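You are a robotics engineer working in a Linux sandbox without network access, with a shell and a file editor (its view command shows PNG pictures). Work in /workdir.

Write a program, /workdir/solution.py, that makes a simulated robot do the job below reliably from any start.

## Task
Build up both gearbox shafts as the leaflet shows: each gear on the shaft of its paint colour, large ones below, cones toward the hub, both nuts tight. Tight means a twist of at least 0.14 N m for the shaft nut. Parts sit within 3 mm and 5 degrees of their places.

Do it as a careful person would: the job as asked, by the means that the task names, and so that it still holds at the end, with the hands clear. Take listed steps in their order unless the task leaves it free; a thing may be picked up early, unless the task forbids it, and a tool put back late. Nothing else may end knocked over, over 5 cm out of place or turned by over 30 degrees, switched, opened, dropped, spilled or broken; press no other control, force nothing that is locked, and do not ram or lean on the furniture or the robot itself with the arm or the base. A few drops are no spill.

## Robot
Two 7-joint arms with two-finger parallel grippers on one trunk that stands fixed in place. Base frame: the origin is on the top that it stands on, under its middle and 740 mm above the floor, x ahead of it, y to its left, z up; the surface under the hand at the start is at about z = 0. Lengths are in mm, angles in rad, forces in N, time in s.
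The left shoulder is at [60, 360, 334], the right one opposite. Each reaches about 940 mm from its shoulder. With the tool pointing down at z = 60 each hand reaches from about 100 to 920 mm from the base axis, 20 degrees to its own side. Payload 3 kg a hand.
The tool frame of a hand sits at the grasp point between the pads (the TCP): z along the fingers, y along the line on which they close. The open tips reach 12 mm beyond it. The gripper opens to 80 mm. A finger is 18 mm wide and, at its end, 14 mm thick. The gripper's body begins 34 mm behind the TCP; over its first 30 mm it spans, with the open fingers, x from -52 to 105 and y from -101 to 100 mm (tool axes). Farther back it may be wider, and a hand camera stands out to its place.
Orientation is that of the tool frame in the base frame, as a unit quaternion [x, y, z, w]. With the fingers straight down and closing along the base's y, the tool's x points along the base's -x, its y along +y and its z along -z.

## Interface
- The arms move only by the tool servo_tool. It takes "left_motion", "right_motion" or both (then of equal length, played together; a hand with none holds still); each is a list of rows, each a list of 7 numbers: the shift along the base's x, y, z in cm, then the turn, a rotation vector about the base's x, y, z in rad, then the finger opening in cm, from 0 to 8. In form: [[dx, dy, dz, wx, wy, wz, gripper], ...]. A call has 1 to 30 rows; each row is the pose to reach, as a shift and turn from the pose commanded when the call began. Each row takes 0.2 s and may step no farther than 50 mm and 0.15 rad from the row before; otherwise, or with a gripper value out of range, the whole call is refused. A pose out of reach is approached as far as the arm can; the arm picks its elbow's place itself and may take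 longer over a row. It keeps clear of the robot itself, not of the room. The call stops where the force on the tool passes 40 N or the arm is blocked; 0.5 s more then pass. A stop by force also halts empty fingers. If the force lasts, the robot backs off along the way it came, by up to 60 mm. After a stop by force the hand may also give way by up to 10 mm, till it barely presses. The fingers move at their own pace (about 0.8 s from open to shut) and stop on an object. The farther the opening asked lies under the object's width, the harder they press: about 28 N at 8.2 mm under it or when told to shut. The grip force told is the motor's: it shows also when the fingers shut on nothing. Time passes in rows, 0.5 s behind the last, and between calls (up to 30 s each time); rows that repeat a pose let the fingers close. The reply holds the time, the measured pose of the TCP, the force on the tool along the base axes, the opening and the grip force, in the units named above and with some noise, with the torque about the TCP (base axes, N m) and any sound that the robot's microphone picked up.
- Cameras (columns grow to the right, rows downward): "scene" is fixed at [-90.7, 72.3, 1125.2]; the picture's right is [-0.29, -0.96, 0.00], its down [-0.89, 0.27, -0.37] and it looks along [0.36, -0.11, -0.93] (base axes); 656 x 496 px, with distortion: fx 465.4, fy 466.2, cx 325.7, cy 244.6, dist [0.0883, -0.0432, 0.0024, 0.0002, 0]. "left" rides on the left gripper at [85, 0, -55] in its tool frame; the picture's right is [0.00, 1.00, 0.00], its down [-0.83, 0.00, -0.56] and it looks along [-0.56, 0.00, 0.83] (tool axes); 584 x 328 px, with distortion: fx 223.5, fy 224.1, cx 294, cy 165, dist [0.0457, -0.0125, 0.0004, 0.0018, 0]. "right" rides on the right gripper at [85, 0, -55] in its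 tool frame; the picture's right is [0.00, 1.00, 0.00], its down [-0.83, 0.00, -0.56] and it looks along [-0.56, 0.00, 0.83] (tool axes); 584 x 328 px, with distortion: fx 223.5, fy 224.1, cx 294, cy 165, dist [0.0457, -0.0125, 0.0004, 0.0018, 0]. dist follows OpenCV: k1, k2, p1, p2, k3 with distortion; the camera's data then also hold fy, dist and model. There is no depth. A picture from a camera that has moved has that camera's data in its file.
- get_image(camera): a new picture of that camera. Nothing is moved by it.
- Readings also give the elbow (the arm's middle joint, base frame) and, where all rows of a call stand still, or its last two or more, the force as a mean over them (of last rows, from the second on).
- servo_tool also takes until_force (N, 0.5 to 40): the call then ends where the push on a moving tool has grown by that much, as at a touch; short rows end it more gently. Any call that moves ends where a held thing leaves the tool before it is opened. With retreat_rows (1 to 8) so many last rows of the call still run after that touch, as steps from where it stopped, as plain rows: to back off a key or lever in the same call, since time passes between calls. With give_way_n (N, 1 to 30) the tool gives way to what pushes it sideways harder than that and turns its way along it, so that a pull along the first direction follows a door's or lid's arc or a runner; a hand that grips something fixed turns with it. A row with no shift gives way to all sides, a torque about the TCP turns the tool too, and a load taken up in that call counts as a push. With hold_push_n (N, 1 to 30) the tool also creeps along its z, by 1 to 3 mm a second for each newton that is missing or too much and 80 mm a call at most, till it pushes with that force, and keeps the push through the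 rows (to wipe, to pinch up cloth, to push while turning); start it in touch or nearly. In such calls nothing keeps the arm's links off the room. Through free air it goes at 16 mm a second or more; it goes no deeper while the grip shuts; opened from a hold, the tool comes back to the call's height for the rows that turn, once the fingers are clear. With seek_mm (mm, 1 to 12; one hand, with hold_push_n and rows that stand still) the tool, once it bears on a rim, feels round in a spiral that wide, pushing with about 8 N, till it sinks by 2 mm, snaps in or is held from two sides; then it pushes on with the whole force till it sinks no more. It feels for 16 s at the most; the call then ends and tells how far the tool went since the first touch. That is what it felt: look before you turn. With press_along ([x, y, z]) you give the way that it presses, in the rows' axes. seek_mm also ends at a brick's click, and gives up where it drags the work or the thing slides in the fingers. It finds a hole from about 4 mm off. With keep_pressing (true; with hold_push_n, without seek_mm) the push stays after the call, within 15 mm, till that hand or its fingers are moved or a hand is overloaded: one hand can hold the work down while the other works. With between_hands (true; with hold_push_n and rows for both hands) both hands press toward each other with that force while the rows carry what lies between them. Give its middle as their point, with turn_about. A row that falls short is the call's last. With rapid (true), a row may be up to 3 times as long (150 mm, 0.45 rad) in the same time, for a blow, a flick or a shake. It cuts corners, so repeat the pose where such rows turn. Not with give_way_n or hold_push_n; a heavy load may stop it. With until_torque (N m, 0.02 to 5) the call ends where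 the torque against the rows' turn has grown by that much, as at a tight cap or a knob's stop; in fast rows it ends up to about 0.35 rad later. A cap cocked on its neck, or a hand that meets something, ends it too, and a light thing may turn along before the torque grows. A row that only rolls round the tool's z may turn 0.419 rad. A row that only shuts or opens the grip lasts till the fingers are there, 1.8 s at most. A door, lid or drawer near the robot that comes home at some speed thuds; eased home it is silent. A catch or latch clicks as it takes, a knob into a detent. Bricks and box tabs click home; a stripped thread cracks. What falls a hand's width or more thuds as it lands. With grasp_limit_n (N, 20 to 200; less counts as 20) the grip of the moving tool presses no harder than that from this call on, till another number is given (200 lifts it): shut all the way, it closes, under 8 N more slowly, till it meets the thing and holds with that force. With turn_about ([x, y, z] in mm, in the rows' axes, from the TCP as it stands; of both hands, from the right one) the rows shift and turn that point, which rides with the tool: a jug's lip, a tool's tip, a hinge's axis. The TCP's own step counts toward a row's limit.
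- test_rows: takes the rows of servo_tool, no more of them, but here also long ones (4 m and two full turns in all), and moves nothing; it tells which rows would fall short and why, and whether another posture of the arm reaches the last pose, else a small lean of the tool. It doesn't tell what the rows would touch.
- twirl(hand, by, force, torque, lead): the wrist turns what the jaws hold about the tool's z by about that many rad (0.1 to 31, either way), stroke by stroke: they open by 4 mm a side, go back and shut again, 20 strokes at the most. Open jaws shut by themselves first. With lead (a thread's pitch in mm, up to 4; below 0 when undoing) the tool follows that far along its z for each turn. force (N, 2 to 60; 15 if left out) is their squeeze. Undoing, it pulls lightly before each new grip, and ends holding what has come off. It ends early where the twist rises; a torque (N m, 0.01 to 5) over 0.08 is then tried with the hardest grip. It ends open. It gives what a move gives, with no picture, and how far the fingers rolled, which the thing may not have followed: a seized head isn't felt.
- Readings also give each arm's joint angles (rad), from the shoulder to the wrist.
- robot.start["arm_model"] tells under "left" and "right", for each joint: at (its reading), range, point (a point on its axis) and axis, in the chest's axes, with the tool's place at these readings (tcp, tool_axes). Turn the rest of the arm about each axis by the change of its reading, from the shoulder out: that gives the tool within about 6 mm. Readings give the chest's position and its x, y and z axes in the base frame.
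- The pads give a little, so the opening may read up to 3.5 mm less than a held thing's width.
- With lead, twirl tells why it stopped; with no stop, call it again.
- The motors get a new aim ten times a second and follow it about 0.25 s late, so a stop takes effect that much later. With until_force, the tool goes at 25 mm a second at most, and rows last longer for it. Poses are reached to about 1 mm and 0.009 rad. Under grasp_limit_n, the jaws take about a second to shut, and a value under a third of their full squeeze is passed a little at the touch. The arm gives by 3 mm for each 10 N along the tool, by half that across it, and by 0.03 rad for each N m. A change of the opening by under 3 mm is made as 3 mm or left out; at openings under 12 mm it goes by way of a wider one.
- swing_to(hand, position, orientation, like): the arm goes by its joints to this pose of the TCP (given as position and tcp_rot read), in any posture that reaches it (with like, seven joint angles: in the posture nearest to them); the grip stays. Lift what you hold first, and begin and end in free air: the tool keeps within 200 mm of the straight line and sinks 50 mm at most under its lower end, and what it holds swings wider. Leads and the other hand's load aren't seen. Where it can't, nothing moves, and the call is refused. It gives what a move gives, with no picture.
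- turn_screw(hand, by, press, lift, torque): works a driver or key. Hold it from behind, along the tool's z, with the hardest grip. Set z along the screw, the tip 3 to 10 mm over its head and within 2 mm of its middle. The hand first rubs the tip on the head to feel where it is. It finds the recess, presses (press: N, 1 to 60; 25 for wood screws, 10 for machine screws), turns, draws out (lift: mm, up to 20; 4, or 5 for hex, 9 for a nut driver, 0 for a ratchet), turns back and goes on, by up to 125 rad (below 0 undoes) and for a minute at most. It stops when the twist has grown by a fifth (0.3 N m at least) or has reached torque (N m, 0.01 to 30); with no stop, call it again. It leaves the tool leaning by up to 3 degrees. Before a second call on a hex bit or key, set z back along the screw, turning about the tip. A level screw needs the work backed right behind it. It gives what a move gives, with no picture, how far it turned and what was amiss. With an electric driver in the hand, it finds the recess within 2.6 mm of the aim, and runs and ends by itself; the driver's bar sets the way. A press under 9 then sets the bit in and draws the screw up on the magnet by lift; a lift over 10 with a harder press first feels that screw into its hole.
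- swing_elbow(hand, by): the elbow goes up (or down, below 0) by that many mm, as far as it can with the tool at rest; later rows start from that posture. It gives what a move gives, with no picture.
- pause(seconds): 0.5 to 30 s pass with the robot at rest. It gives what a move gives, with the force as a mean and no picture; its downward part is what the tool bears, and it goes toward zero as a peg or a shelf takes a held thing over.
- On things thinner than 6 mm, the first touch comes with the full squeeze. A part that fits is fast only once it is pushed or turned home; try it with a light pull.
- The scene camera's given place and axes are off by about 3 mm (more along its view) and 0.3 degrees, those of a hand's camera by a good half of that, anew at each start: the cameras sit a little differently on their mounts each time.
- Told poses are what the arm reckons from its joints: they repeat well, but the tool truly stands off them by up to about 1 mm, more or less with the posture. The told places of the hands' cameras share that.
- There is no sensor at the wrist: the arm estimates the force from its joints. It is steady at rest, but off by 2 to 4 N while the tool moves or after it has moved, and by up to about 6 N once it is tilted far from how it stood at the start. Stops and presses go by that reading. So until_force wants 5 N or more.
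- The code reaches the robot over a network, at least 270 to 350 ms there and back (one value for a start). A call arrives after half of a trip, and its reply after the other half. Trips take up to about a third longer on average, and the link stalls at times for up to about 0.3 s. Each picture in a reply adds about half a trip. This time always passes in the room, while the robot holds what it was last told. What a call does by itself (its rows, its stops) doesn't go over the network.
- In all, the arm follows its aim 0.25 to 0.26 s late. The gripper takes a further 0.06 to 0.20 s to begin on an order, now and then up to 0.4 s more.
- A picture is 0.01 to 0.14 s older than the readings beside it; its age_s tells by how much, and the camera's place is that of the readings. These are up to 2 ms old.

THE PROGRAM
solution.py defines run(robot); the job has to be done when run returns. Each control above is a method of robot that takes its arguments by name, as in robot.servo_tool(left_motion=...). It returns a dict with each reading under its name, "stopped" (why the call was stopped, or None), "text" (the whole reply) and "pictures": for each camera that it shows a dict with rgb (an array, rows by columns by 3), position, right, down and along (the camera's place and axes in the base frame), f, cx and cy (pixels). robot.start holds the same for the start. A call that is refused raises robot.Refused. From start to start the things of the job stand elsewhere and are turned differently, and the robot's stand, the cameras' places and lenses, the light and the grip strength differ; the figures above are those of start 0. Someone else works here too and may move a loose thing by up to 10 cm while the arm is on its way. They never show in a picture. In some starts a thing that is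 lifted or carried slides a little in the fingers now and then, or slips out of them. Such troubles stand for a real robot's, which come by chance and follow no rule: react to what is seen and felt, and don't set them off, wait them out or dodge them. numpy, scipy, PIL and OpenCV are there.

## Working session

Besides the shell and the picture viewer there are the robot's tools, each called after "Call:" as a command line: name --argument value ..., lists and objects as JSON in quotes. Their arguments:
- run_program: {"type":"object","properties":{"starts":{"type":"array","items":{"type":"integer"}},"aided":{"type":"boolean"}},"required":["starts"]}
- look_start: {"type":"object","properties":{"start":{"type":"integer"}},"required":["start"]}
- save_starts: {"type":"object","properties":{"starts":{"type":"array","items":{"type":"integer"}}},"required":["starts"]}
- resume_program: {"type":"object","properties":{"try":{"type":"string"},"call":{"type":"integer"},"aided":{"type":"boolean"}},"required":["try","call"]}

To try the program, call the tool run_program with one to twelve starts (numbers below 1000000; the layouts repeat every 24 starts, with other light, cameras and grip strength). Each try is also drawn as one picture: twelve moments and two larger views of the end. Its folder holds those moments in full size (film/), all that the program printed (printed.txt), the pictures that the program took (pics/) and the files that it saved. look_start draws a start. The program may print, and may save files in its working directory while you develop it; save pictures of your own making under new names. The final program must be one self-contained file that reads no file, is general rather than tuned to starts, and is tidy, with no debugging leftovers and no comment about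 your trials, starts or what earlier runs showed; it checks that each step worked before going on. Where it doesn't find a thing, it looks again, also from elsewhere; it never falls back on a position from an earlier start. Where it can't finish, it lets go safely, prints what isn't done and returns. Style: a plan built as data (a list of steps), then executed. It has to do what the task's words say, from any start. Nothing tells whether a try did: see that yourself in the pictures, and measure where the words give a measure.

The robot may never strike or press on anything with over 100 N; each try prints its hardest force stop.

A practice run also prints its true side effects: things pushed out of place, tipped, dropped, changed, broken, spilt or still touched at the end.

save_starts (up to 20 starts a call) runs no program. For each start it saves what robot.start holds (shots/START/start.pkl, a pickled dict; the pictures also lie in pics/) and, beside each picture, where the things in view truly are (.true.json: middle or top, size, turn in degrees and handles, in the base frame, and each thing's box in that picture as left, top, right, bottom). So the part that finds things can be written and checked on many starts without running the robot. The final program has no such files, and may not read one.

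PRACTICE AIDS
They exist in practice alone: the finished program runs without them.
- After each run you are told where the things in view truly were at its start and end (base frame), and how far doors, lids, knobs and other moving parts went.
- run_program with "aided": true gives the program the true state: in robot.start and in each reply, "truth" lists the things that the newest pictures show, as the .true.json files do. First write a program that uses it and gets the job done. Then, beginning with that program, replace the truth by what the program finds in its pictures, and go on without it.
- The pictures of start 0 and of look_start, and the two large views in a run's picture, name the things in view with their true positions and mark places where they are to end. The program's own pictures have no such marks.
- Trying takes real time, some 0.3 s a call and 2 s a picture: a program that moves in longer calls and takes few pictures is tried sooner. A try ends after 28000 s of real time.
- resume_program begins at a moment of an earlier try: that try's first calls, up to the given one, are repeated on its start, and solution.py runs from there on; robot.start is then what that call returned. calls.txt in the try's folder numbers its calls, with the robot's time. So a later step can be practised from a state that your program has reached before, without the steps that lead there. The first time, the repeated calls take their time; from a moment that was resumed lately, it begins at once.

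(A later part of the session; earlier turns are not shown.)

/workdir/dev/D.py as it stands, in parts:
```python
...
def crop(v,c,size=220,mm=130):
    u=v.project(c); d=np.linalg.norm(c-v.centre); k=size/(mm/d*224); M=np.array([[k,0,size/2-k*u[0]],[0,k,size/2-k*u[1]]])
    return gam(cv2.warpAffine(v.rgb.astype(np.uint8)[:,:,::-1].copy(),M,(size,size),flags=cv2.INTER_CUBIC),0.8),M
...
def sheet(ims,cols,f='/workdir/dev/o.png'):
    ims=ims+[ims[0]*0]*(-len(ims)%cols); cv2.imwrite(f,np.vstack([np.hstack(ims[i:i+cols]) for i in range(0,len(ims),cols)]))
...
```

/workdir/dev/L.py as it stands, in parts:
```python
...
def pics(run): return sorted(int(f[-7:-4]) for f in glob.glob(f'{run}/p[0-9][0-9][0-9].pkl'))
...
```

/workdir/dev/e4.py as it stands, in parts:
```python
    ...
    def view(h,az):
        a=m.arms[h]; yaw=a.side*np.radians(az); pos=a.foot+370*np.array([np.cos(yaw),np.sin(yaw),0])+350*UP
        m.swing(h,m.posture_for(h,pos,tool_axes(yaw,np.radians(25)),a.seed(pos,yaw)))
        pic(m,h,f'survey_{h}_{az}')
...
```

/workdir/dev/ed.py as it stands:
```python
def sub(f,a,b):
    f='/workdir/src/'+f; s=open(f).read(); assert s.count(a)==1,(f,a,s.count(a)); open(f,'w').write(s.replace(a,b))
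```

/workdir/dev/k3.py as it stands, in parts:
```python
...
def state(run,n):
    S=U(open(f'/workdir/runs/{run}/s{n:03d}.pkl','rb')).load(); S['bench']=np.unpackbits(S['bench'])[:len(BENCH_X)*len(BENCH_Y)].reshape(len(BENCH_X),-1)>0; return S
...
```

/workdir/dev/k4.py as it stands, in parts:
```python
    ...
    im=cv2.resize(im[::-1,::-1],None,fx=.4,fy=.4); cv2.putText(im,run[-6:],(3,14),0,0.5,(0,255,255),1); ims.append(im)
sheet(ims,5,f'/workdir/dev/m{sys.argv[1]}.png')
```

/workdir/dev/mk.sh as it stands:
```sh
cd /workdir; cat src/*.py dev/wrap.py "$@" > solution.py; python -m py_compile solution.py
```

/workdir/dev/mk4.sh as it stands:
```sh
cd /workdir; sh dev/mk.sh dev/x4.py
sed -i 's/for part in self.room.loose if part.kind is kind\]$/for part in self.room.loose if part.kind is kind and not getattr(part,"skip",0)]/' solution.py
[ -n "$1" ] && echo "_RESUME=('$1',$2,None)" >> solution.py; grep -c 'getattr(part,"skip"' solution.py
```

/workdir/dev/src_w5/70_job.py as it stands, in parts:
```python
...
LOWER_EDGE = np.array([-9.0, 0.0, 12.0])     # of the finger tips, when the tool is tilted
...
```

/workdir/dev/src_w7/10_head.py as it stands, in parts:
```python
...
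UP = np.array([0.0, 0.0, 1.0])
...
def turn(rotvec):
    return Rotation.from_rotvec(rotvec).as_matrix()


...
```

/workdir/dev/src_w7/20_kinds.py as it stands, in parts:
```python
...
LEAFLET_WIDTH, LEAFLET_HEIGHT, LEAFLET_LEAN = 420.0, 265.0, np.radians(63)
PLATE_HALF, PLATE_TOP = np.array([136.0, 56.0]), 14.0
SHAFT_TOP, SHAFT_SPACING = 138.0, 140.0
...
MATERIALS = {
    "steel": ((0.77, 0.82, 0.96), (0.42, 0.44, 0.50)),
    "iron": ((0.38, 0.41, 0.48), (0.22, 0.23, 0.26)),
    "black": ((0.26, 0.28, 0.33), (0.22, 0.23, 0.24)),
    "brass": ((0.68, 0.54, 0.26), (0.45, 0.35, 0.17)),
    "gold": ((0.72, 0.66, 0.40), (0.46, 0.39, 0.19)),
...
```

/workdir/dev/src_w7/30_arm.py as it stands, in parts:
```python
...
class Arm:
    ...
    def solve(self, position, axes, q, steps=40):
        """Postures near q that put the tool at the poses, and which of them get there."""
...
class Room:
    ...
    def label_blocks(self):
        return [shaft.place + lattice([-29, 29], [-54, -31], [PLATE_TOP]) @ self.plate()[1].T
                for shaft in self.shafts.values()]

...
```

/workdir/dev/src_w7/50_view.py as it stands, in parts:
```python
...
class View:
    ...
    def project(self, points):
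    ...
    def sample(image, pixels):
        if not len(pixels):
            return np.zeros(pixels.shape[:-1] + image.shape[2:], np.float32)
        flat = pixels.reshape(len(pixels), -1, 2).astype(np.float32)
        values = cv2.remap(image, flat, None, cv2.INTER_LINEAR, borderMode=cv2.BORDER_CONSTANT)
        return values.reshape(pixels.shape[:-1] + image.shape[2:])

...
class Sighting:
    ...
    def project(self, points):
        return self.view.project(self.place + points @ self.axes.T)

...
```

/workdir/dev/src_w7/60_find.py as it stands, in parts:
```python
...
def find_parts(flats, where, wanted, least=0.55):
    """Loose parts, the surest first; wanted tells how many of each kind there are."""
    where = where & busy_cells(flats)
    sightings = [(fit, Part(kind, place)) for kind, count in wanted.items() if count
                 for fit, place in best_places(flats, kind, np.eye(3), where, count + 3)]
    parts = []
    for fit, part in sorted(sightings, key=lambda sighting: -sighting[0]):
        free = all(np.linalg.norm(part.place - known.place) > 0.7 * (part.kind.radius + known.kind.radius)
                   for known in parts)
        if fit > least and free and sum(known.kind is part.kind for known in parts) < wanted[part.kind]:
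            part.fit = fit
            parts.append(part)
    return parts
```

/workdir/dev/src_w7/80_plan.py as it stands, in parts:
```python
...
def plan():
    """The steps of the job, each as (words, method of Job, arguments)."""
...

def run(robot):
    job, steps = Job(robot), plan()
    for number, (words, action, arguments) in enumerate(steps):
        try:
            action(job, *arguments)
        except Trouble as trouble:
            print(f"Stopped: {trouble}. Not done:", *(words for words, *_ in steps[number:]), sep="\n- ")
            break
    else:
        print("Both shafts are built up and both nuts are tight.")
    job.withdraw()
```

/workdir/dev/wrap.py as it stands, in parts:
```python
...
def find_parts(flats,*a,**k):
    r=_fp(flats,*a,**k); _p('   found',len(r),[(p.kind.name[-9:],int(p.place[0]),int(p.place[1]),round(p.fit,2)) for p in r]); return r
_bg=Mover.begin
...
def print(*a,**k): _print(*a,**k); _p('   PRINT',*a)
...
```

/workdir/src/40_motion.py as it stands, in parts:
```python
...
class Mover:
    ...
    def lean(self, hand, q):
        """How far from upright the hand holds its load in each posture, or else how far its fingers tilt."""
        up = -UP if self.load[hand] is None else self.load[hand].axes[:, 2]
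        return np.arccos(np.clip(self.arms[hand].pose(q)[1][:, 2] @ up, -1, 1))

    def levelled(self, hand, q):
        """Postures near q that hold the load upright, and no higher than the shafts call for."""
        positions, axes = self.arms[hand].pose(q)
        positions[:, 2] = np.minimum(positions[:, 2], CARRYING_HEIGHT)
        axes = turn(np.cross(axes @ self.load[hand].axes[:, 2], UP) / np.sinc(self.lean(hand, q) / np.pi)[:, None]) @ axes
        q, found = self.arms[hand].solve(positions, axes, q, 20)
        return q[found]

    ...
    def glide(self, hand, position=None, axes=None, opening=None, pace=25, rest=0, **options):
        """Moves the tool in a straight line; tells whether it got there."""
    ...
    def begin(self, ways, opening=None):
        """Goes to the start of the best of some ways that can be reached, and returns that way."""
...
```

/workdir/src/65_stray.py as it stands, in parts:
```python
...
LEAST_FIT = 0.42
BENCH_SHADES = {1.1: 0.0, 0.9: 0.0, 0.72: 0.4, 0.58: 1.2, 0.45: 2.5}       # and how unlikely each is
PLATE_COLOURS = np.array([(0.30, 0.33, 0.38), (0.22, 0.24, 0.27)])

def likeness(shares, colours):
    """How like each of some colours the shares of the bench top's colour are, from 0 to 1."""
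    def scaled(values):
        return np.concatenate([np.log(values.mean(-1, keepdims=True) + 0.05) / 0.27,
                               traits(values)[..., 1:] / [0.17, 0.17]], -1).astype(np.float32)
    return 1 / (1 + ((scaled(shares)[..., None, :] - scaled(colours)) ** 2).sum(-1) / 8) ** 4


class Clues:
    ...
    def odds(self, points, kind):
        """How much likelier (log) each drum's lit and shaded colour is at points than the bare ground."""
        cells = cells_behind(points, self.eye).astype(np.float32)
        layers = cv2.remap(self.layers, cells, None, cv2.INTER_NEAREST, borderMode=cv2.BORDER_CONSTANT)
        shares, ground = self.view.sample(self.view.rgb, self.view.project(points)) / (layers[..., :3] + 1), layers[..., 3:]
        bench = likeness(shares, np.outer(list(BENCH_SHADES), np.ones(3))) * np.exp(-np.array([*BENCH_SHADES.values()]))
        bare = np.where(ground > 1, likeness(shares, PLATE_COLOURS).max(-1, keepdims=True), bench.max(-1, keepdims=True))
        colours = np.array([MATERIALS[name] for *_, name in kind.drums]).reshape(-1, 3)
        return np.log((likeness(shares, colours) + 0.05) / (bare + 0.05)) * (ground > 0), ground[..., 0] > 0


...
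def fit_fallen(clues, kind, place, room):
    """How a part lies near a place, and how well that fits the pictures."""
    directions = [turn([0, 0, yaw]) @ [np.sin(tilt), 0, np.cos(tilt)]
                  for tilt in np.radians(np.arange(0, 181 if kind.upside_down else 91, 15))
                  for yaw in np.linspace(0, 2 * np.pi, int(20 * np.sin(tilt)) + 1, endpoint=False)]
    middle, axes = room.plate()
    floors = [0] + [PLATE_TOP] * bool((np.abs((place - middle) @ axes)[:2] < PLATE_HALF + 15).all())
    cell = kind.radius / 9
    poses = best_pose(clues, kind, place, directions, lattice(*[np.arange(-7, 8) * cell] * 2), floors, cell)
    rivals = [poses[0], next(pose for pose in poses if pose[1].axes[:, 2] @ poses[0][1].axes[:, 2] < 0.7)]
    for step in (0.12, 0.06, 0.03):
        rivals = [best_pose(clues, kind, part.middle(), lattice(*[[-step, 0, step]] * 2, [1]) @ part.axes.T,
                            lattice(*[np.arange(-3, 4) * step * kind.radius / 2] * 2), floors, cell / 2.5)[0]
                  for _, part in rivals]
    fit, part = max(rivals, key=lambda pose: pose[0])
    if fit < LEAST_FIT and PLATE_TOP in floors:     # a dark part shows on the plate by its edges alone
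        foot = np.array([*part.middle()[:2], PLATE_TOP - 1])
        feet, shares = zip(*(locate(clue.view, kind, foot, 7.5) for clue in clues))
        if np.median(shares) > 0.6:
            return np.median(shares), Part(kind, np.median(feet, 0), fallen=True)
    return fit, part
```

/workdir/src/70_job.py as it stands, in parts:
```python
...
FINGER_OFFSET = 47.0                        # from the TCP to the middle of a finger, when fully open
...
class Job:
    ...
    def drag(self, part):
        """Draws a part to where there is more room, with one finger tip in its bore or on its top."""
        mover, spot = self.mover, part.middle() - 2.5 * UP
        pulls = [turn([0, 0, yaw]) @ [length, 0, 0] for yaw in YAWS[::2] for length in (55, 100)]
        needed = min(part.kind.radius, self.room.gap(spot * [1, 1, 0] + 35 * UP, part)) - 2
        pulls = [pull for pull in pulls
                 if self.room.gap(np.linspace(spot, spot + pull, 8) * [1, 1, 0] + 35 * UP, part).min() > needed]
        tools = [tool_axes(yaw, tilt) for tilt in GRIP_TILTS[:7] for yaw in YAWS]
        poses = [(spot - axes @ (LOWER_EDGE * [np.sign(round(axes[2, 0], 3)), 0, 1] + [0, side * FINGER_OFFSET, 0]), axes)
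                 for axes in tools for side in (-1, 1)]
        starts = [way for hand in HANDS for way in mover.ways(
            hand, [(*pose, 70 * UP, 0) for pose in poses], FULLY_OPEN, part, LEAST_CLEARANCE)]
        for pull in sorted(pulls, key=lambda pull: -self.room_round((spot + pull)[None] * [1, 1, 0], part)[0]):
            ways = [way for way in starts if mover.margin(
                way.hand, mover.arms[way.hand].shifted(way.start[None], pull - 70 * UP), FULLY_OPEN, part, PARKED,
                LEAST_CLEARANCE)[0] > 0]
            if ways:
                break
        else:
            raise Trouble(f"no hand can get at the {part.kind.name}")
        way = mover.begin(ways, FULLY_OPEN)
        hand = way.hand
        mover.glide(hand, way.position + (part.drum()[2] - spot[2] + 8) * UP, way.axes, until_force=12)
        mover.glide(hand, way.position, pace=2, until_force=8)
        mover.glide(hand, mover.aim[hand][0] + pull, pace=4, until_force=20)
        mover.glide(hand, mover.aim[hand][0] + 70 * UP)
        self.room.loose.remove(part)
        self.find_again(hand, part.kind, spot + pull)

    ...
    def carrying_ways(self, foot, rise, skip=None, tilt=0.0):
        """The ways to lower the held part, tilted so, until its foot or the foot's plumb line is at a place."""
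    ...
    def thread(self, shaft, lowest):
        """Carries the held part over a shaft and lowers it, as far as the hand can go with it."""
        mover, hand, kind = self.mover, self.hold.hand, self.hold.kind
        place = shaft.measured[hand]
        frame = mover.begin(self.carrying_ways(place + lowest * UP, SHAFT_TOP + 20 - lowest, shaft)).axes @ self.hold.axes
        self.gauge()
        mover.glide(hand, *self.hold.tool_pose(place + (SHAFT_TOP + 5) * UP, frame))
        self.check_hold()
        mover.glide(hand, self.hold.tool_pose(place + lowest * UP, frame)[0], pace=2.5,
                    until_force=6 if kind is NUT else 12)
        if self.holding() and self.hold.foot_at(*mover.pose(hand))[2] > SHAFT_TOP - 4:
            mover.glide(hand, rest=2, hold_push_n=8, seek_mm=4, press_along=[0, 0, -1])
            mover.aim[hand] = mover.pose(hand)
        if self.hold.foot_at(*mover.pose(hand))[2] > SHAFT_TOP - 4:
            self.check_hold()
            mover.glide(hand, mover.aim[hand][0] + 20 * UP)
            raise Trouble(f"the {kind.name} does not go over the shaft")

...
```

```bash
cd /workdir; cat > /tmp/e1.py <<'E'
import sys; sys.path.insert(0,'/workdir/dev')
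from ed import sub
sub('70_job.py','''        poses = [(spot - axes @ (LOWER_EDGE * [np.sign(round(axes[2, 0], 3)), 0, 1] + [0, side * FINGER_OFFSET, 0]), axes)
''','''        aside = FINGER_OFFSET - 6 * (part.kind.bore < 15)       # a finger would stick in a narrow bore
        poses = [(spot - axes @ (LOWER_EDGE * [np.sign(round(axes[2, 0], 3)), 0, 1] + [0, side * aside, 0]), axes)
''')
sub('70_job.py','''        mover.glide(hand, way.position, pace=2, until_force=8)
        mover.glide(hand, mover.aim[hand][0] + pull''','''        if not mover.glide(hand, way.position, pace=2, until_force=8):
            mover.glide(hand, mover.aim[hand][0] - 2 * UP)
        mover.glide(hand, mover.aim[hand][0] + pull''')
E
python /tmp/e1.py; sh dev/mk4.sh 051_start152 342
```

```text
1
```

Call:
resume_program --try "051_start152" --call 342 --aided true

```text
start 152: the program ran to its end; ended at 845 s after 54 calls; force stops 0; side effects: none; picture: runs/054_start152/film.png
truly, at the start (base frame, mm): ball bearing middle [261.0, 388.0, 7.0], turned 35.0 degrees; large yellow marked gear middle [506.0, 127.0, 14.0], turned 18.0 degrees; brass synchro ring middle [369.0, 426.0, 4.0], turned -113.0 degrees; synchro hub middle [196.0, 197.0, 11.0], turned -127.0 degrees; brass synchro ring middle [452.0, 518.0, 4.0], turned 101.0 degrees; small yellow marked gear middle [400.0, -252.0, 14.0], turned -88.0 degrees; ball bearing middle [153.0, 92.0, 7.0], turned -32.0 degrees; large blue marked gear middle [445.0, -45.0, 14.0], turned 103.0 degrees; brass synchro ring middle [95.0, 0.0, 4.0], turned 56.0 degrees; synchro hub middle [154.0, -243.0, 11.0], turned 53.0 degrees; brass synchro ring middle [260.0, 40.0, 4.0], turned 100.0 degrees; small blue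 marked gear middle [149.0, 517.0, 14.0], turned 146.0 degrees; shaft nut middle [400.0, 307.0, 7.0], turned 164.0 degrees; shaft nut middle [430.0, -130.0, 7.0], turned -10.0 degrees; leaflet middle [681.0, 112.0, 133.0], turned -89.0 degrees
truly, at the end (base frame, mm): ball bearing middle [261.0, 388.0, 7.0], turned 35.0 degrees; large yellow marked gear middle [506.0, 127.0, 14.0], turned 18.0 degrees; brass synchro ring middle [369.0, 426.0, 4.0], turned -113.0 degrees; synchro hub middle [319.0, -225.0, 11.0], turned -71.0 degrees; brass synchro ring middle [538.0, 472.0, 4.0], turned 159.0 degrees; small yellow marked gear middle [508.0, -281.0, 14.0], turned 147.0 degrees; ball bearing middle [156.0, 88.0, 7.0], turned 96.0 degrees; large blue marked gear middle [461.0, -135.0, 14.0], turned -143.0 degrees; brass synchro ring middle [95.0, 0.0, 4.0], turned 56.0 degrees; synchro hub middle [154.0, -243.0, 11.0], turned 53.0 degrees; brass synchro ring middle [260.0, 40.0, 4.0], turned 100.0 degrees; shaft nut middle [400.0, 307.0, 7.0], turned 164.0 degrees; shaft nut middle [211.0, -86.0, 13.0], turned -98.0 degrees; camshaft bearing cap middle [280.0, 1075.0, 9.0], turned -90.0 degrees
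342 synchro hub lies [357. 112.  24.] tilt 0 OK off [0.9 0.5] tilt 1 54
```

```bash
cd /workdir; awk '/## recover shaft nut call 245/{f=1} f{print; n++} n>26{exit}' runs/051_start155/log.txt | grep -v " pic \[" | cut -c1-200; cd dev; cat > k9.py <<'E'
from k3 import *
run='/workdir/runs/051_start155'
V=[PV(run,n) for n in pics(run) if 245<n<257]
c=np.array([373,-6,11.])
sheet([crop(v,c,330,140)[0] for v in V],3)
S=state('051_start155',245); print([s.place for s in S['room'].shafts.values()],[(p.kind.name,p.place[:2]) for p in S['room'].loose if np.linalg.norm(p.place-c)<160])
E
python k9.py
```

```text
## recover shaft nut call 245
    246  538.6 swing_ r [ 429.8 -102.8  201.6] [-2.4  3.2 -3.1] 40.5   
    247  540.5 swing_ r [401.4 -21.3 165.1] [-0.9  0.9  1.5] 40.5   
   way 3 right 60 yaw -35 tilt 0 [ 0.78  0.08 -0.    2.46 -0.    0.6   1.4 ] [-0.11  0.    0.11 -0.   -0.02  0.01  0.01]
    249  544.0 swing_ r [401.4 -21.2 164.9] [-1.8 -0.5  1.3] 40.5   
   way 3 right 61 yaw 45 tilt 0 [ 0.78  0.08 -0.    2.46 -0.    0.6   0.  ] 
    251  547.4 swing_ r [401.4 -21.  164.7] [-0.8  1.2  0.4] 40.5   
   way 3 right 61 yaw 125 tilt 0 [ 0.78  0.08 -0.    2.46 -0.    0.6  -1.4 ] [-0.12  0.    0.12 -0.   -0.02 -0.    0.01]
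    253  550.9 swing_ r [401.7 -21.1 165.5] [ 0.1  1.4 -0.4] 40.5   
   way 3 right 60 yaw -155 tilt 0 [ 0.78  0.08 -0.    2.46 -0.    0.6  -2.8 ] 
    255  556.2 swing_ r [401.6 -20.7 229.7] [-2.5  0.7 -0.3] 40.5   
   way 3 right 61 yaw 45 tilt 0 [ 0.78 -0.05 -0.    2.42 -0.    0.77  0.  ] 
   found 2 [('chro ring', 490, -52, 0.89), ('blue gear', 476, -166, 0.88)]
   loc synchro ring 0.77 [491.01 -52.32   0.  ] [('chro ring', [491.0, -52.0, 4.0], 0, [0.0, 8.0])]
   loc small blue gear 0.71 [ 475.64 -168.01    0.  ] [('rked gear', [476.0, -168.0, 14.0], 0, [0.0, 27.0])]
   fallen shaft nut 1.52 [373.23  -5.92  11.36] [ 0.38 -0.22 -0.9 ] [('shaft nut', [372.0, -6.0, 19.0], 0, [12.0, 25.0])]
   fallen shaft nut 1.0 [370.92 -11.39  16.5 ] [-0.13 -0.88  0.45] [('shaft nut', [372.0, -6.0, 19.0], 0, [12.0, 25.0])]
   fallen shaft nut 0.0 [479.19 -53.87  10.64] [-0.21 -0.21  0.96] [('chro ring', [491.0, -52.0, 4.0], 0, [0.0, 8.0])]
   TROUBLE no hand can get at the shaft nut
   PRINT 245 shaft nut lies [373.  -6.  11.] tilt 154 FAIL no hand can get at the shaft nut 11
    257  564.1 servo_ r [401.6 -20.7 229.6] [-2.5  0.9 -0.3] 63.4   
    258  566.2 swing_ r [ 382.7 -261.9   68.6] [0.2 2.2 0.2] 63.4   
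[array([359.58,  80.08,  -0.  ]), array([359.77, -60.  ,  -0.  ])] [('synchro ring', array([489.82, -52.26])), ('large blue gear', array([242., -82.]))]
```

View /workdir/dev/o.png

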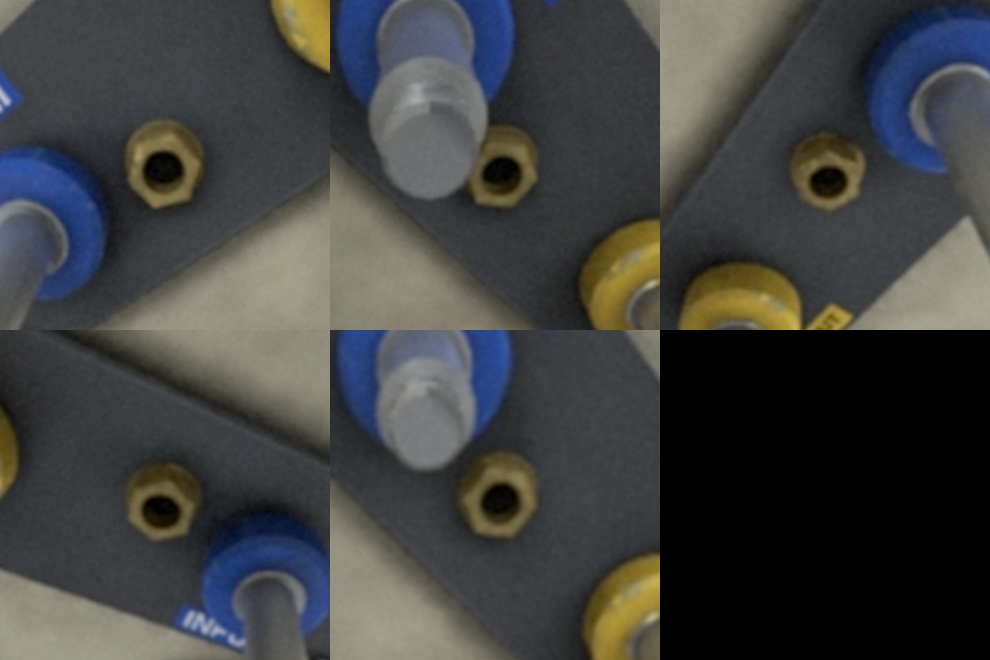

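```bash
cd /workdir; cat > /tmp/e1.py <<'E'
import sys; sys.path.insert(0,'/workdir/dev')
from ed import sub
sub('20_kinds.py','np.array([136.0, 56.0]), 14.0','np.array([136.0, 56.0]), 12.0')
sub('65_stray.py','''    floors = [0] + [PLATE_TOP] * bool((np.abs((place - middle) @ axes)[:2] < PLATE_HALF + 15).all())
''','''    off_plate = max(np.abs((place - middle) @ axes)[:2] - PLATE_HALF)
    floors = [floor for floor, possible in ((0, off_plate > -15), (PLATE_TOP, off_plate < 15)) if possible]
''')
sub('65_stray.py','PLATE_TOP - 1])','PLATE_TOP])')
E
python /tmp/e1.py; grep -n PLATE_TOP src/*.py | cut -c1-170; sh dev/mk4.sh 051_start155 245
```

```text
src/20_kinds.py:5:PLATE_HALF, PLATE_TOP = np.array([136.0, 56.0]), 12.0
src/30_arm.py:152:            beyond = np.abs((points - middle) @ axes) - [*PLATE_HALF, PLATE_TOP]
src/30_arm.py:162:        return lattice([-1, 1], [-1, 1], [0, 1]) * [*PLATE_HALF + 2, PLATE_TOP] @ axes.T + middle
src/30_arm.py:165:        return [shaft.place + lattice([-29, 29], [-54, -31], [PLATE_TOP]) @ self.plate()[1].T
src/65_stray.py:97:    floors = [floor for floor, possible in ((0, off_plate > -15), (PLATE_TOP, off_plate < 15)) if possible]
src/65_stray.py:106:    if fit < LEAST_FIT and PLATE_TOP in floors:     # a dark part shows on the plate by its edges alone
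src/65_stray.py:107:        foot = np.array([*part.middle()[:2], PLATE_TOP])
1
```

Call:
resume_program --try "051_start155" --call 245 --aided true

```text
start 155: the program ran to its end; ended at 721 s after 84 calls; force stops 1, the hardest at 49 N; side effects: none; picture: runs/055_start155/film.png
truly, at the start (base frame, mm): ball bearing middle [294.0, 190.0, 7.0], turned 162.0 degrees; large yellow marked gear middle [182.0, 72.0, 14.0], turned 51.0 degrees; brass synchro ring middle [224.0, 291.0, 4.0], turned 127.0 degrees; synchro hub middle [433.0, 424.0, 11.0], turned 49.0 degrees; brass synchro ring middle [284.0, 377.0, 4.0], turned 44.0 degrees; small yellow marked gear middle [440.0, 50.0, 14.0], turned -49.0 degrees; ball bearing middle [265.0, -470.0, 7.0], turned -149.0 degrees; large blue marked gear middle [245.0, -81.0, 14.0], turned 2.0 degrees; brass synchro ring middle [491.0, -52.0, 4.0], turned -139.0 degrees; synchro hub middle [204.0, -213.0, 11.0], turned -20.0 degrees; brass synchro ring middle [383.0, -262.0, 4.0], turned 36.0 degrees; small blue marked gear middle [550.0, 352.0, 14.0], turned 164.0 degrees; shaft nut middle [421.0, 212.0, 7.0], turned -94.0 degrees; shaft nut middle [392.0, -187.0, 7.0], turned 121.0 degrees; leaflet middle [660.0, -81.0, 133.0], turned -95.0 degrees
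truly, at the end (base frame, mm): ball bearing middle [508.0, -424.0, 7.0], turned -177.0 degrees; large yellow marked gear middle [182.0, 72.0, 14.0], turned 51.0 degrees; brass synchro ring middle [224.0, 291.0, 4.0], turned 127.0 degrees; synchro hub middle [433.0, 424.0, 11.0], turned 49.0 degrees; brass synchro ring middle [284.0, 377.0, 4.0], turned 44.0 degrees; small yellow marked gear middle [448.0, 171.0, 14.0], turned 138.0 degrees; large blue marked gear middle [245.0, -81.0, 14.0], turned 2.0 degrees; brass synchro ring middle [491.0, -52.0, 4.0], turned -139.0 degrees; synchro hub middle [204.0, -213.0, 11.0], turned -20.0 degrees; brass synchro ring middle [383.0, -262.0, 4.0], turned 36.0 degrees; small blue marked gear middle [439.0, 113.0, 14.0], turned 172.0 degrees; shaft nut middle [421.0, 212.0, 7.0], turned -94.0 degrees; shaft nut middle [583.0, 383.0, 13.0], turned -57.0 degrees
245 shaft nut lies [406. -41.  19.] tilt 178 again(the shaft nut has slipped out of the fingers) slip OK off [0.4 1.4] tilt 5 84
```

```bash
cd /workdir; grep -v " pic \[" runs/055_start155/log.txt | grep -v "^   way [0-9] \|swing_ . \[.*16[45]\.\|loc \|found" | cut -c1-230 | head -60
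```

```text
## recover shaft nut call 245
    246  538.0 swing_ r [444.5 112.3 245.6] [-3.   2.8 -0.2] 40.5   
    255  555.5 swing_ r [402.4 -21.3 230.5] [-0.9  2.5 -0.9] 40.5   
   fallen shaft nut 1.92 [405.86 -41.    18.87] [ 0.   -0.03 -1.  ] [('shaft nut', [406.0, -41.0, 19.0], 180, [12.0, 25.0])]
   fallen shaft nut 0.24 [442.95 157.87  13.83] [-0.29 -0.71 -0.64] [('rked gear', [448.0, 171.0, 14.0], 0, [0.0, 27.0])]
   fallen shaft nut 0.09 [435.39 200.73  13.48] [ 0.1  -0.7  -0.71] []
    257  562.7 servo_ r [402.3 -21.3 230.4] [-0.8  2.5 -0.9] 46.4   
    258  565.3 swing_ r [433.5 -25.1  78.9] [-0.8  2.9  0.8] 46.4   
   way 12 right 163 yaw 30 tilt 59 [0.67 0.87 0.01 1.48 0.12 1.79 0.13] 
   shows True [('shaft nut', [406.0, -41.0, 19.0], 180, [12.0, 25.0])]
    260  568.8 servo_ r [410.8 -37.7  34. ] [-1.2  1.5  0.1] 46.4   
    261  570.2 servo_ r [410.1 -38.3  31.1] [-1.5  1.4 -0.9] 46.4   
    262  571.6 servo_ r [409.8 -38.6  31.1] [-2.5  1.5 -1.7] 27.9   
    263  573.2 servo_ r [432.8 -24.4  78.8] [-1.1  0.4 -1.3] 0.0 stopped in row 3 (right hand): the held thing left the tool  
   TROUBLE the shaft nut has slipped out of the fingers
    264  574.9 servo_ r [432.7 -24.4  78.5] [-1.2  0.4 -1.3] 45.7   
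    265  576.5 servo_ r [432.5 -24.4 168.7] [-0.8  1.5  0.4] 45.7   
    266  579.4 swing_ r [485.4  22.1 205.2] [-1.   1.6 -1.5] 45.7   
    275  596.6 swing_ r [433.  -24.7 229.7] [-1.1  2.2 -0.9] 45.7   
   fallen shaft nut 1.66 [455.   -14.77   6.5 ] [ 0.  0. -1.] [('shaft nut', [455.0, -15.0, 7.0], 180, [0.0, 13.0])]
   fallen shaft nut 0.19 [446.48 154.23  16.13] [0.07 0.81 0.59] []
   fallen shaft nut 0.07 [466.89 198.23  15.73] [0.61 0.45 0.66] []
    277  605.3 swing_ r [ 539.6 -546.3  381.5] [-1.3  0.  -1.2] 45.7   
    278  607.9 swing_ r [ 237.4 -816.2  368.1] [-1.3 -0.8  0.5] 45.7   
    279  609.1 servo_ l [238.  817.  368.2] [ 0.2  0.1 -2.7] 46.1   
    280  612.7 swing_ l [637.4 149.2 597. ] [ 0.   1.1 -3.5] 46.1   
    281  615.2 swing_ l [472.1 -31.6  70. ] [ 1.2 -0.8 -2. ] 46.1   
   shows True [('shaft nut', [455.0, -15.0, 7.0], 180, [0.0, 13.0])]
    283  618.7 servo_ l [458.  -16.9  22. ] [ 2.3 -1.8 -3.7] 46.1   
    284  620.3 servo_ l [456.9 -16.6  19.7] [ 2.3 -1.8 -3.8] 46.1   
    285  621.5 servo_ l [456.9 -16.5  19.7] [ 2.4 -1.9 -3.9] 29.1   
    286  623.0 servo_ l [472.1 -31.4  70.8] [ 2.   0.1 -2.6] 29.1   
    287  625.8 swing_ l [506.1 171.5 199.6] [ 0.5 -1.2 -3.1] 29.1   
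    288  630.4 swing_ l [583.  393.   70.2] [-1.  -2.5 -1.3] 29.1   
    289  632.4 servo_ l [582.3 393.9  28.7] [-0.3 -0.6 -0.1] 29.1   
    290  634.2 servo_ l [582.4 393.6  19.6] [-0.4 -0.1  0.2] 29.1   
    291  635.7 servo_ l [582.3 393.5  19.6] [ 0.   0.  -0.6] 45.9   
    292  637.3 servo_ l [581.6 393.3  80.6] [ 0.4 -0.5 -1.3] 45.9   
    301  659.2 swing_ l [588.2 375.8 230.8] [ 1.9 -0.9 -2.9] 45.9   
   fallen shaft nut 1.04 [589.23 382.77  13.96] [ 0.26 -0.94 -0.2 ] [('shaft nut', [589.0, 383.0, 13.0], 107, [-3.0, 30.0])]
   fallen shaft nut 0.01 [421.75 153.81  16.23] [-0.83  0.01  0.56] []
   fallen shaft nut 0.0 [449.14 427.96   9.14] [ 0.18 -0.03  0.98] []
    303  665.5 servo_ l [588.2 375.9 230.7] [ 2.  -0.8 -3. ] 40.0   
    304  668.9 swing_ l [594.2 364.3  76. ] [ 1.1 -1.  -1.6] 40.0   
   shows True [('shaft nut', [589.0, 383.0, 13.0], 107, [-3.0, 30.0])]
    306  672.4 servo_ l [592.  372.8  24.8] [-0.2  0.3  0.9] 40.0   
    307  673.8 servo_ l [592.2 373.5  22.4] [0.1 0.5 0.2] 40.0   
    308  675.1 servo_ l [591.8 373.8  22.3] [-0.3  0.4  0. ] 26.4   
    309  676.5 servo_ l [594.  364.5  76.1] [ 0.8  0.  -0.7] 26.4   
    310  678.7 swing_ l [593.9 364.1 256.7] [-1.2  0.5 -1.5] 26.4   
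    311  683.1 swing_ l [414.6 331.9 126.4] [-1.3  1.2 -3.1] 26.4   
    312  685.2 swing_ l [368.2  84.8 171.8] [-0.2 -1.1 -3.5] 26.4   
   fit shaft nut [-1.22 -0.2   0.1  -0.   -0.01] 0.6 [358.79  78.64 157.99] [('shaft nut', [359.0, 80.0, 165.0], 5, [157.0, 173.0])]
   fit shaft nut [-1.81 -0.11 -0.83 -0.   -0.06] 0.79 [358.62  78.6  157.07] [('shaft nut', [359.0, 80.0, 165.0], 5, [157.0, 173.0])]
    314  688.3 swing_ l [511.1 230.3 200.3] [ 0.2 -2.4 -1.6] 26.4   
    315  693.3 swing_ l [579.9 390.1  75.1] [ 0.  -0.2 -2.7] 26.4   
   way 15 left 46 yaw -58 tilt 18 [-0.37  0.39  0.31  2.38  0.61  0.28 -1.69] 
    316  694.6 servo_ l [579.8 390.1  33.5] [-0.8 -1.6 -2.5] 26.4   
    317  696.4 servo_ l [579.5 389.6  24.1] [ 0.1 -0.7 -1.3] 26.4   
    318  697.6 servo_ l [579.3 390.   24.1] [ 0.1 -0.7 -0.7] 40.5   
```

```bash
cd /workdir; cat > /tmp/e1.py <<'E'
import sys; sys.path.insert(0,'/workdir/dev')
from ed import sub
sub('60_find.py','            part.fit = fit\n','')
sub('80_plan.py','''def run(robot):
    job, steps = Job(robot), plan()
    for number, (words, action, arguments) in enumerate(steps):
        try:
            action(job, *arguments)
        except Trouble as trouble:
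''','''def carry_out(job, action, arguments):
    """Does a step; each step checks its own result, and gets a second chance if that is amiss."""
    try:
        action(job, *arguments)
    except Trouble as trouble:
        print(f"Trying again: {trouble}.")
        action(job, *arguments)


def run(robot):
    job, steps = Job(robot), plan()
    for number, (_, action, arguments) in enumerate(steps):
        try:
            carry_out(job, action, arguments)
        except Exception as trouble:
''')
E
python /tmp/e1.py; sed -i 's/,round(p.fit,2))/)/' dev/wrap.py; cat src/*.py > /tmp/all.py; awk 'length>120{print FILENAME": "FNR": "length}' src/*.py; python -m pyflakes /tmp/all.py; python -m pycodestyle --max-line-length=120 /tmp/all.py | head; python - <<'E'
import ast,re,collections
s=open('/tmp/all.py').read(); t=ast.parse(s)
names=[n.name for n in ast.walk(t) if isinstance(n,(ast.FunctionDef,ast.ClassDef))]+[x.id for n in t.body if isinstance(n,ast.Assign) for y in n.targets for x in ast.walk(y) if isinstance(x,ast.Name)]
print([n for n in names if len(re.findall(r'\b'+n+r'\b',s))<2])
for f in ast.walk(t):
    if isinstance(f,ast.FunctionDef):
        st={x.id for x in ast.walk(f) if isinstance(x,ast.Name) and isinstance(x.ctx,ast.Store)}|{a.arg for a in f.args.args}
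        ld={x.id for x in ast.walk(f) if isinstance(x,ast.Name) and isinstance(x.ctx,ast.Load)}
        if st-ld-{'_','self'}: print(f.name,st-ld-{'_'})
E
```

```text
src/40_motion.py: 96: 122
src/65_stray.py: 35: 124
src/65_stray.py: 37: 121
src/70_job.py: 437: 122
['__post_init__']
python3.13: No module named pyflakes
python3.13: No module named pycodestyle
```

```bash
cd /workdir; cat > /tmp/e1.py <<'E'
import sys; sys.path.insert(0,'/workdir/dev')
from ed import sub
sub('40_motion.py','''        axes = turn(np.cross(axes @ self.load[hand].axes[:, 2], UP) / np.sinc(self.lean(hand, q) / np.pi)[:, None]) @ axes
        q, found = self.arms[hand].solve(positions, axes, q, 20)''','''        righting = np.cross(axes @ self.load[hand].axes[:, 2], UP) / np.sinc(self.lean(hand, q) / np.pi)[:, None]
        q, found = self.arms[hand].solve(positions, turn(righting) @ axes, q, 20)''')
sub('65_stray.py','''        shares, ground = self.view.sample(self.view.rgb, self.view.project(points)) / (layers[..., :3] + 1), layers[..., 3:]
        bench = likeness(shares, np.outer(list(BENCH_SHADES), np.ones(3))) * np.exp(-np.array([*BENCH_SHADES.values()]))
        bare = np.where(ground > 1, likeness(shares, PLATE_COLOURS).max(-1, keepdims=True), bench.max(-1, keepdims=True))
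        colours = np.array([MATERIALS[name] for *_, name in kind.drums]).reshape(-1, 3)
        return np.log((likeness(shares, colours) + 0.05) / (bare + 0.05)) * (ground > 0), ground[..., 0] > 0
''','''        shares = self.view.sample(self.view.rgb, self.view.project(points)) / (layers[..., :3] + 1)
        seen, on_plate = layers[..., 3] > 0, layers[..., 3] > 1
        bench = likeness(shares, np.outer(BENCH_SHADES, np.ones(3))) * SHADE_CHANCES
        bare = np.where(on_plate, likeness(shares, PLATE_COLOURS).max(-1), bench.max(-1))
        colours = np.array([MATERIALS[name] for *_, name in kind.drums]).reshape(-1, 3)
        return np.log((likeness(shares, colours) + 0.05) / (bare[..., None] + 0.05)) * seen[..., None], seen
''')
sub('65_stray.py','''BENCH_SHADES = {1.1: 0.0, 0.9: 0.0, 0.72: 0.4, 0.58: 1.2, 0.45: 2.5}       # and how unlikely each is
''','''BENCH_SHADES, SHADE_CHANCES = [1.1, 0.9, 0.72, 0.58, 0.45], [1.0, 1.0, 0.67, 0.3, 0.08]
''')
sub('70_job.py','''        frame = mover.begin(self.carrying_ways(place + lowest * UP, SHAFT_TOP + 20 - lowest, shaft)).axes @ self.hold.axes
''','''        way = mover.begin(self.carrying_ways(place + lowest * UP, SHAFT_TOP + 20 - lowest, shaft))
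        frame = way.axes @ self.hold.axes
''')
E
python /tmp/e1.py; cat src/*.py > /tmp/all.py; awk 'length>120{print FILENAME": "FNR": "length}' src/*.py; grep -n -B3 -A2 '^# -----' /tmp/all.py | cut -c1-90; sh dev/mk.sh
```

```text
54-    return np.column_stack([np.linspace(start, end, count), np.full(count, radius)])
55-
56-
57:# ---------------------------------------------------------------- the things of the jo
58-
59-LEAFLET_WIDTH, LEAFLET_HEIGHT, LEAFLET_LEAN = 420.0, 265.0, np.radians(63)
--
188-        bare = [(10, SHAFT_TOP), (13, 120), (30, 33)]
189-        return bare + [(kind.radius, seat + kind.height) for kind, seat in self.stack]
190-
191:# ---------------------------------------------------------------- arms and room
192-
193-# Capsules (link, start, end, radius) from the right arm's foot, with all joints at ze
--
378-    return (between - radii[:, None] - other_radii).min((1, 2))
379-
380-
381:# ---------------------------------------------------------------- moving
382-
383-PARKED = np.array([-1.2, -0.2, 0.0, 2.2, 0.0, 1.14, 0.0])
--
624-            raise Trouble(f"the {hand} arm finds no clear way back")
625-
626-
627:# ---------------------------------------------------------------- pictures
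628-
629-class View:
--
819-        values, share = settle(sightings, edges, values, guess, spread, search / 3)
820-    return values[:6], places(values), share
821-
822:# ---------------------------------------------------------------- finding things
823-
824-CELL = 2.0
--
1011-    return parts
1012-
1013-
1014:# ---------------------------------------------------------------- finding a part tha
1015-
1016-LEAST_FIT = 0.42
--
1122-            return np.median(shares), Part(kind, np.median(feet, 0), fallen=True)
1123-    return fit, part
1124-
1125:# ---------------------------------------------------------------- the job
1126-
1127-# Survey poses: bearing from the arm's foot (degrees, outward), distance and tilt (de
--
1711-                if low and not (self.room.shafts and self.rise_over(hand, self.room.p
1712-                    self.mover.park(hand)
1713-
1714:# ---------------------------------------------------------------- the plan
1715-
1716-# What goes on each shaft, from below: the kinds for the two shafts, the height of th
```

```bash
cd /workdir; for f in 30_arm 60_find 70_job 80_plan; do sed -i '1i\\' src/$f.py; done; cat src/*.py > /tmp/all.py; grep -n -B3 '^# -----' /tmp/all.py | cut -c1-30 | grep -c -- '-$'; sh dev/mk.sh
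```

```text
31
```

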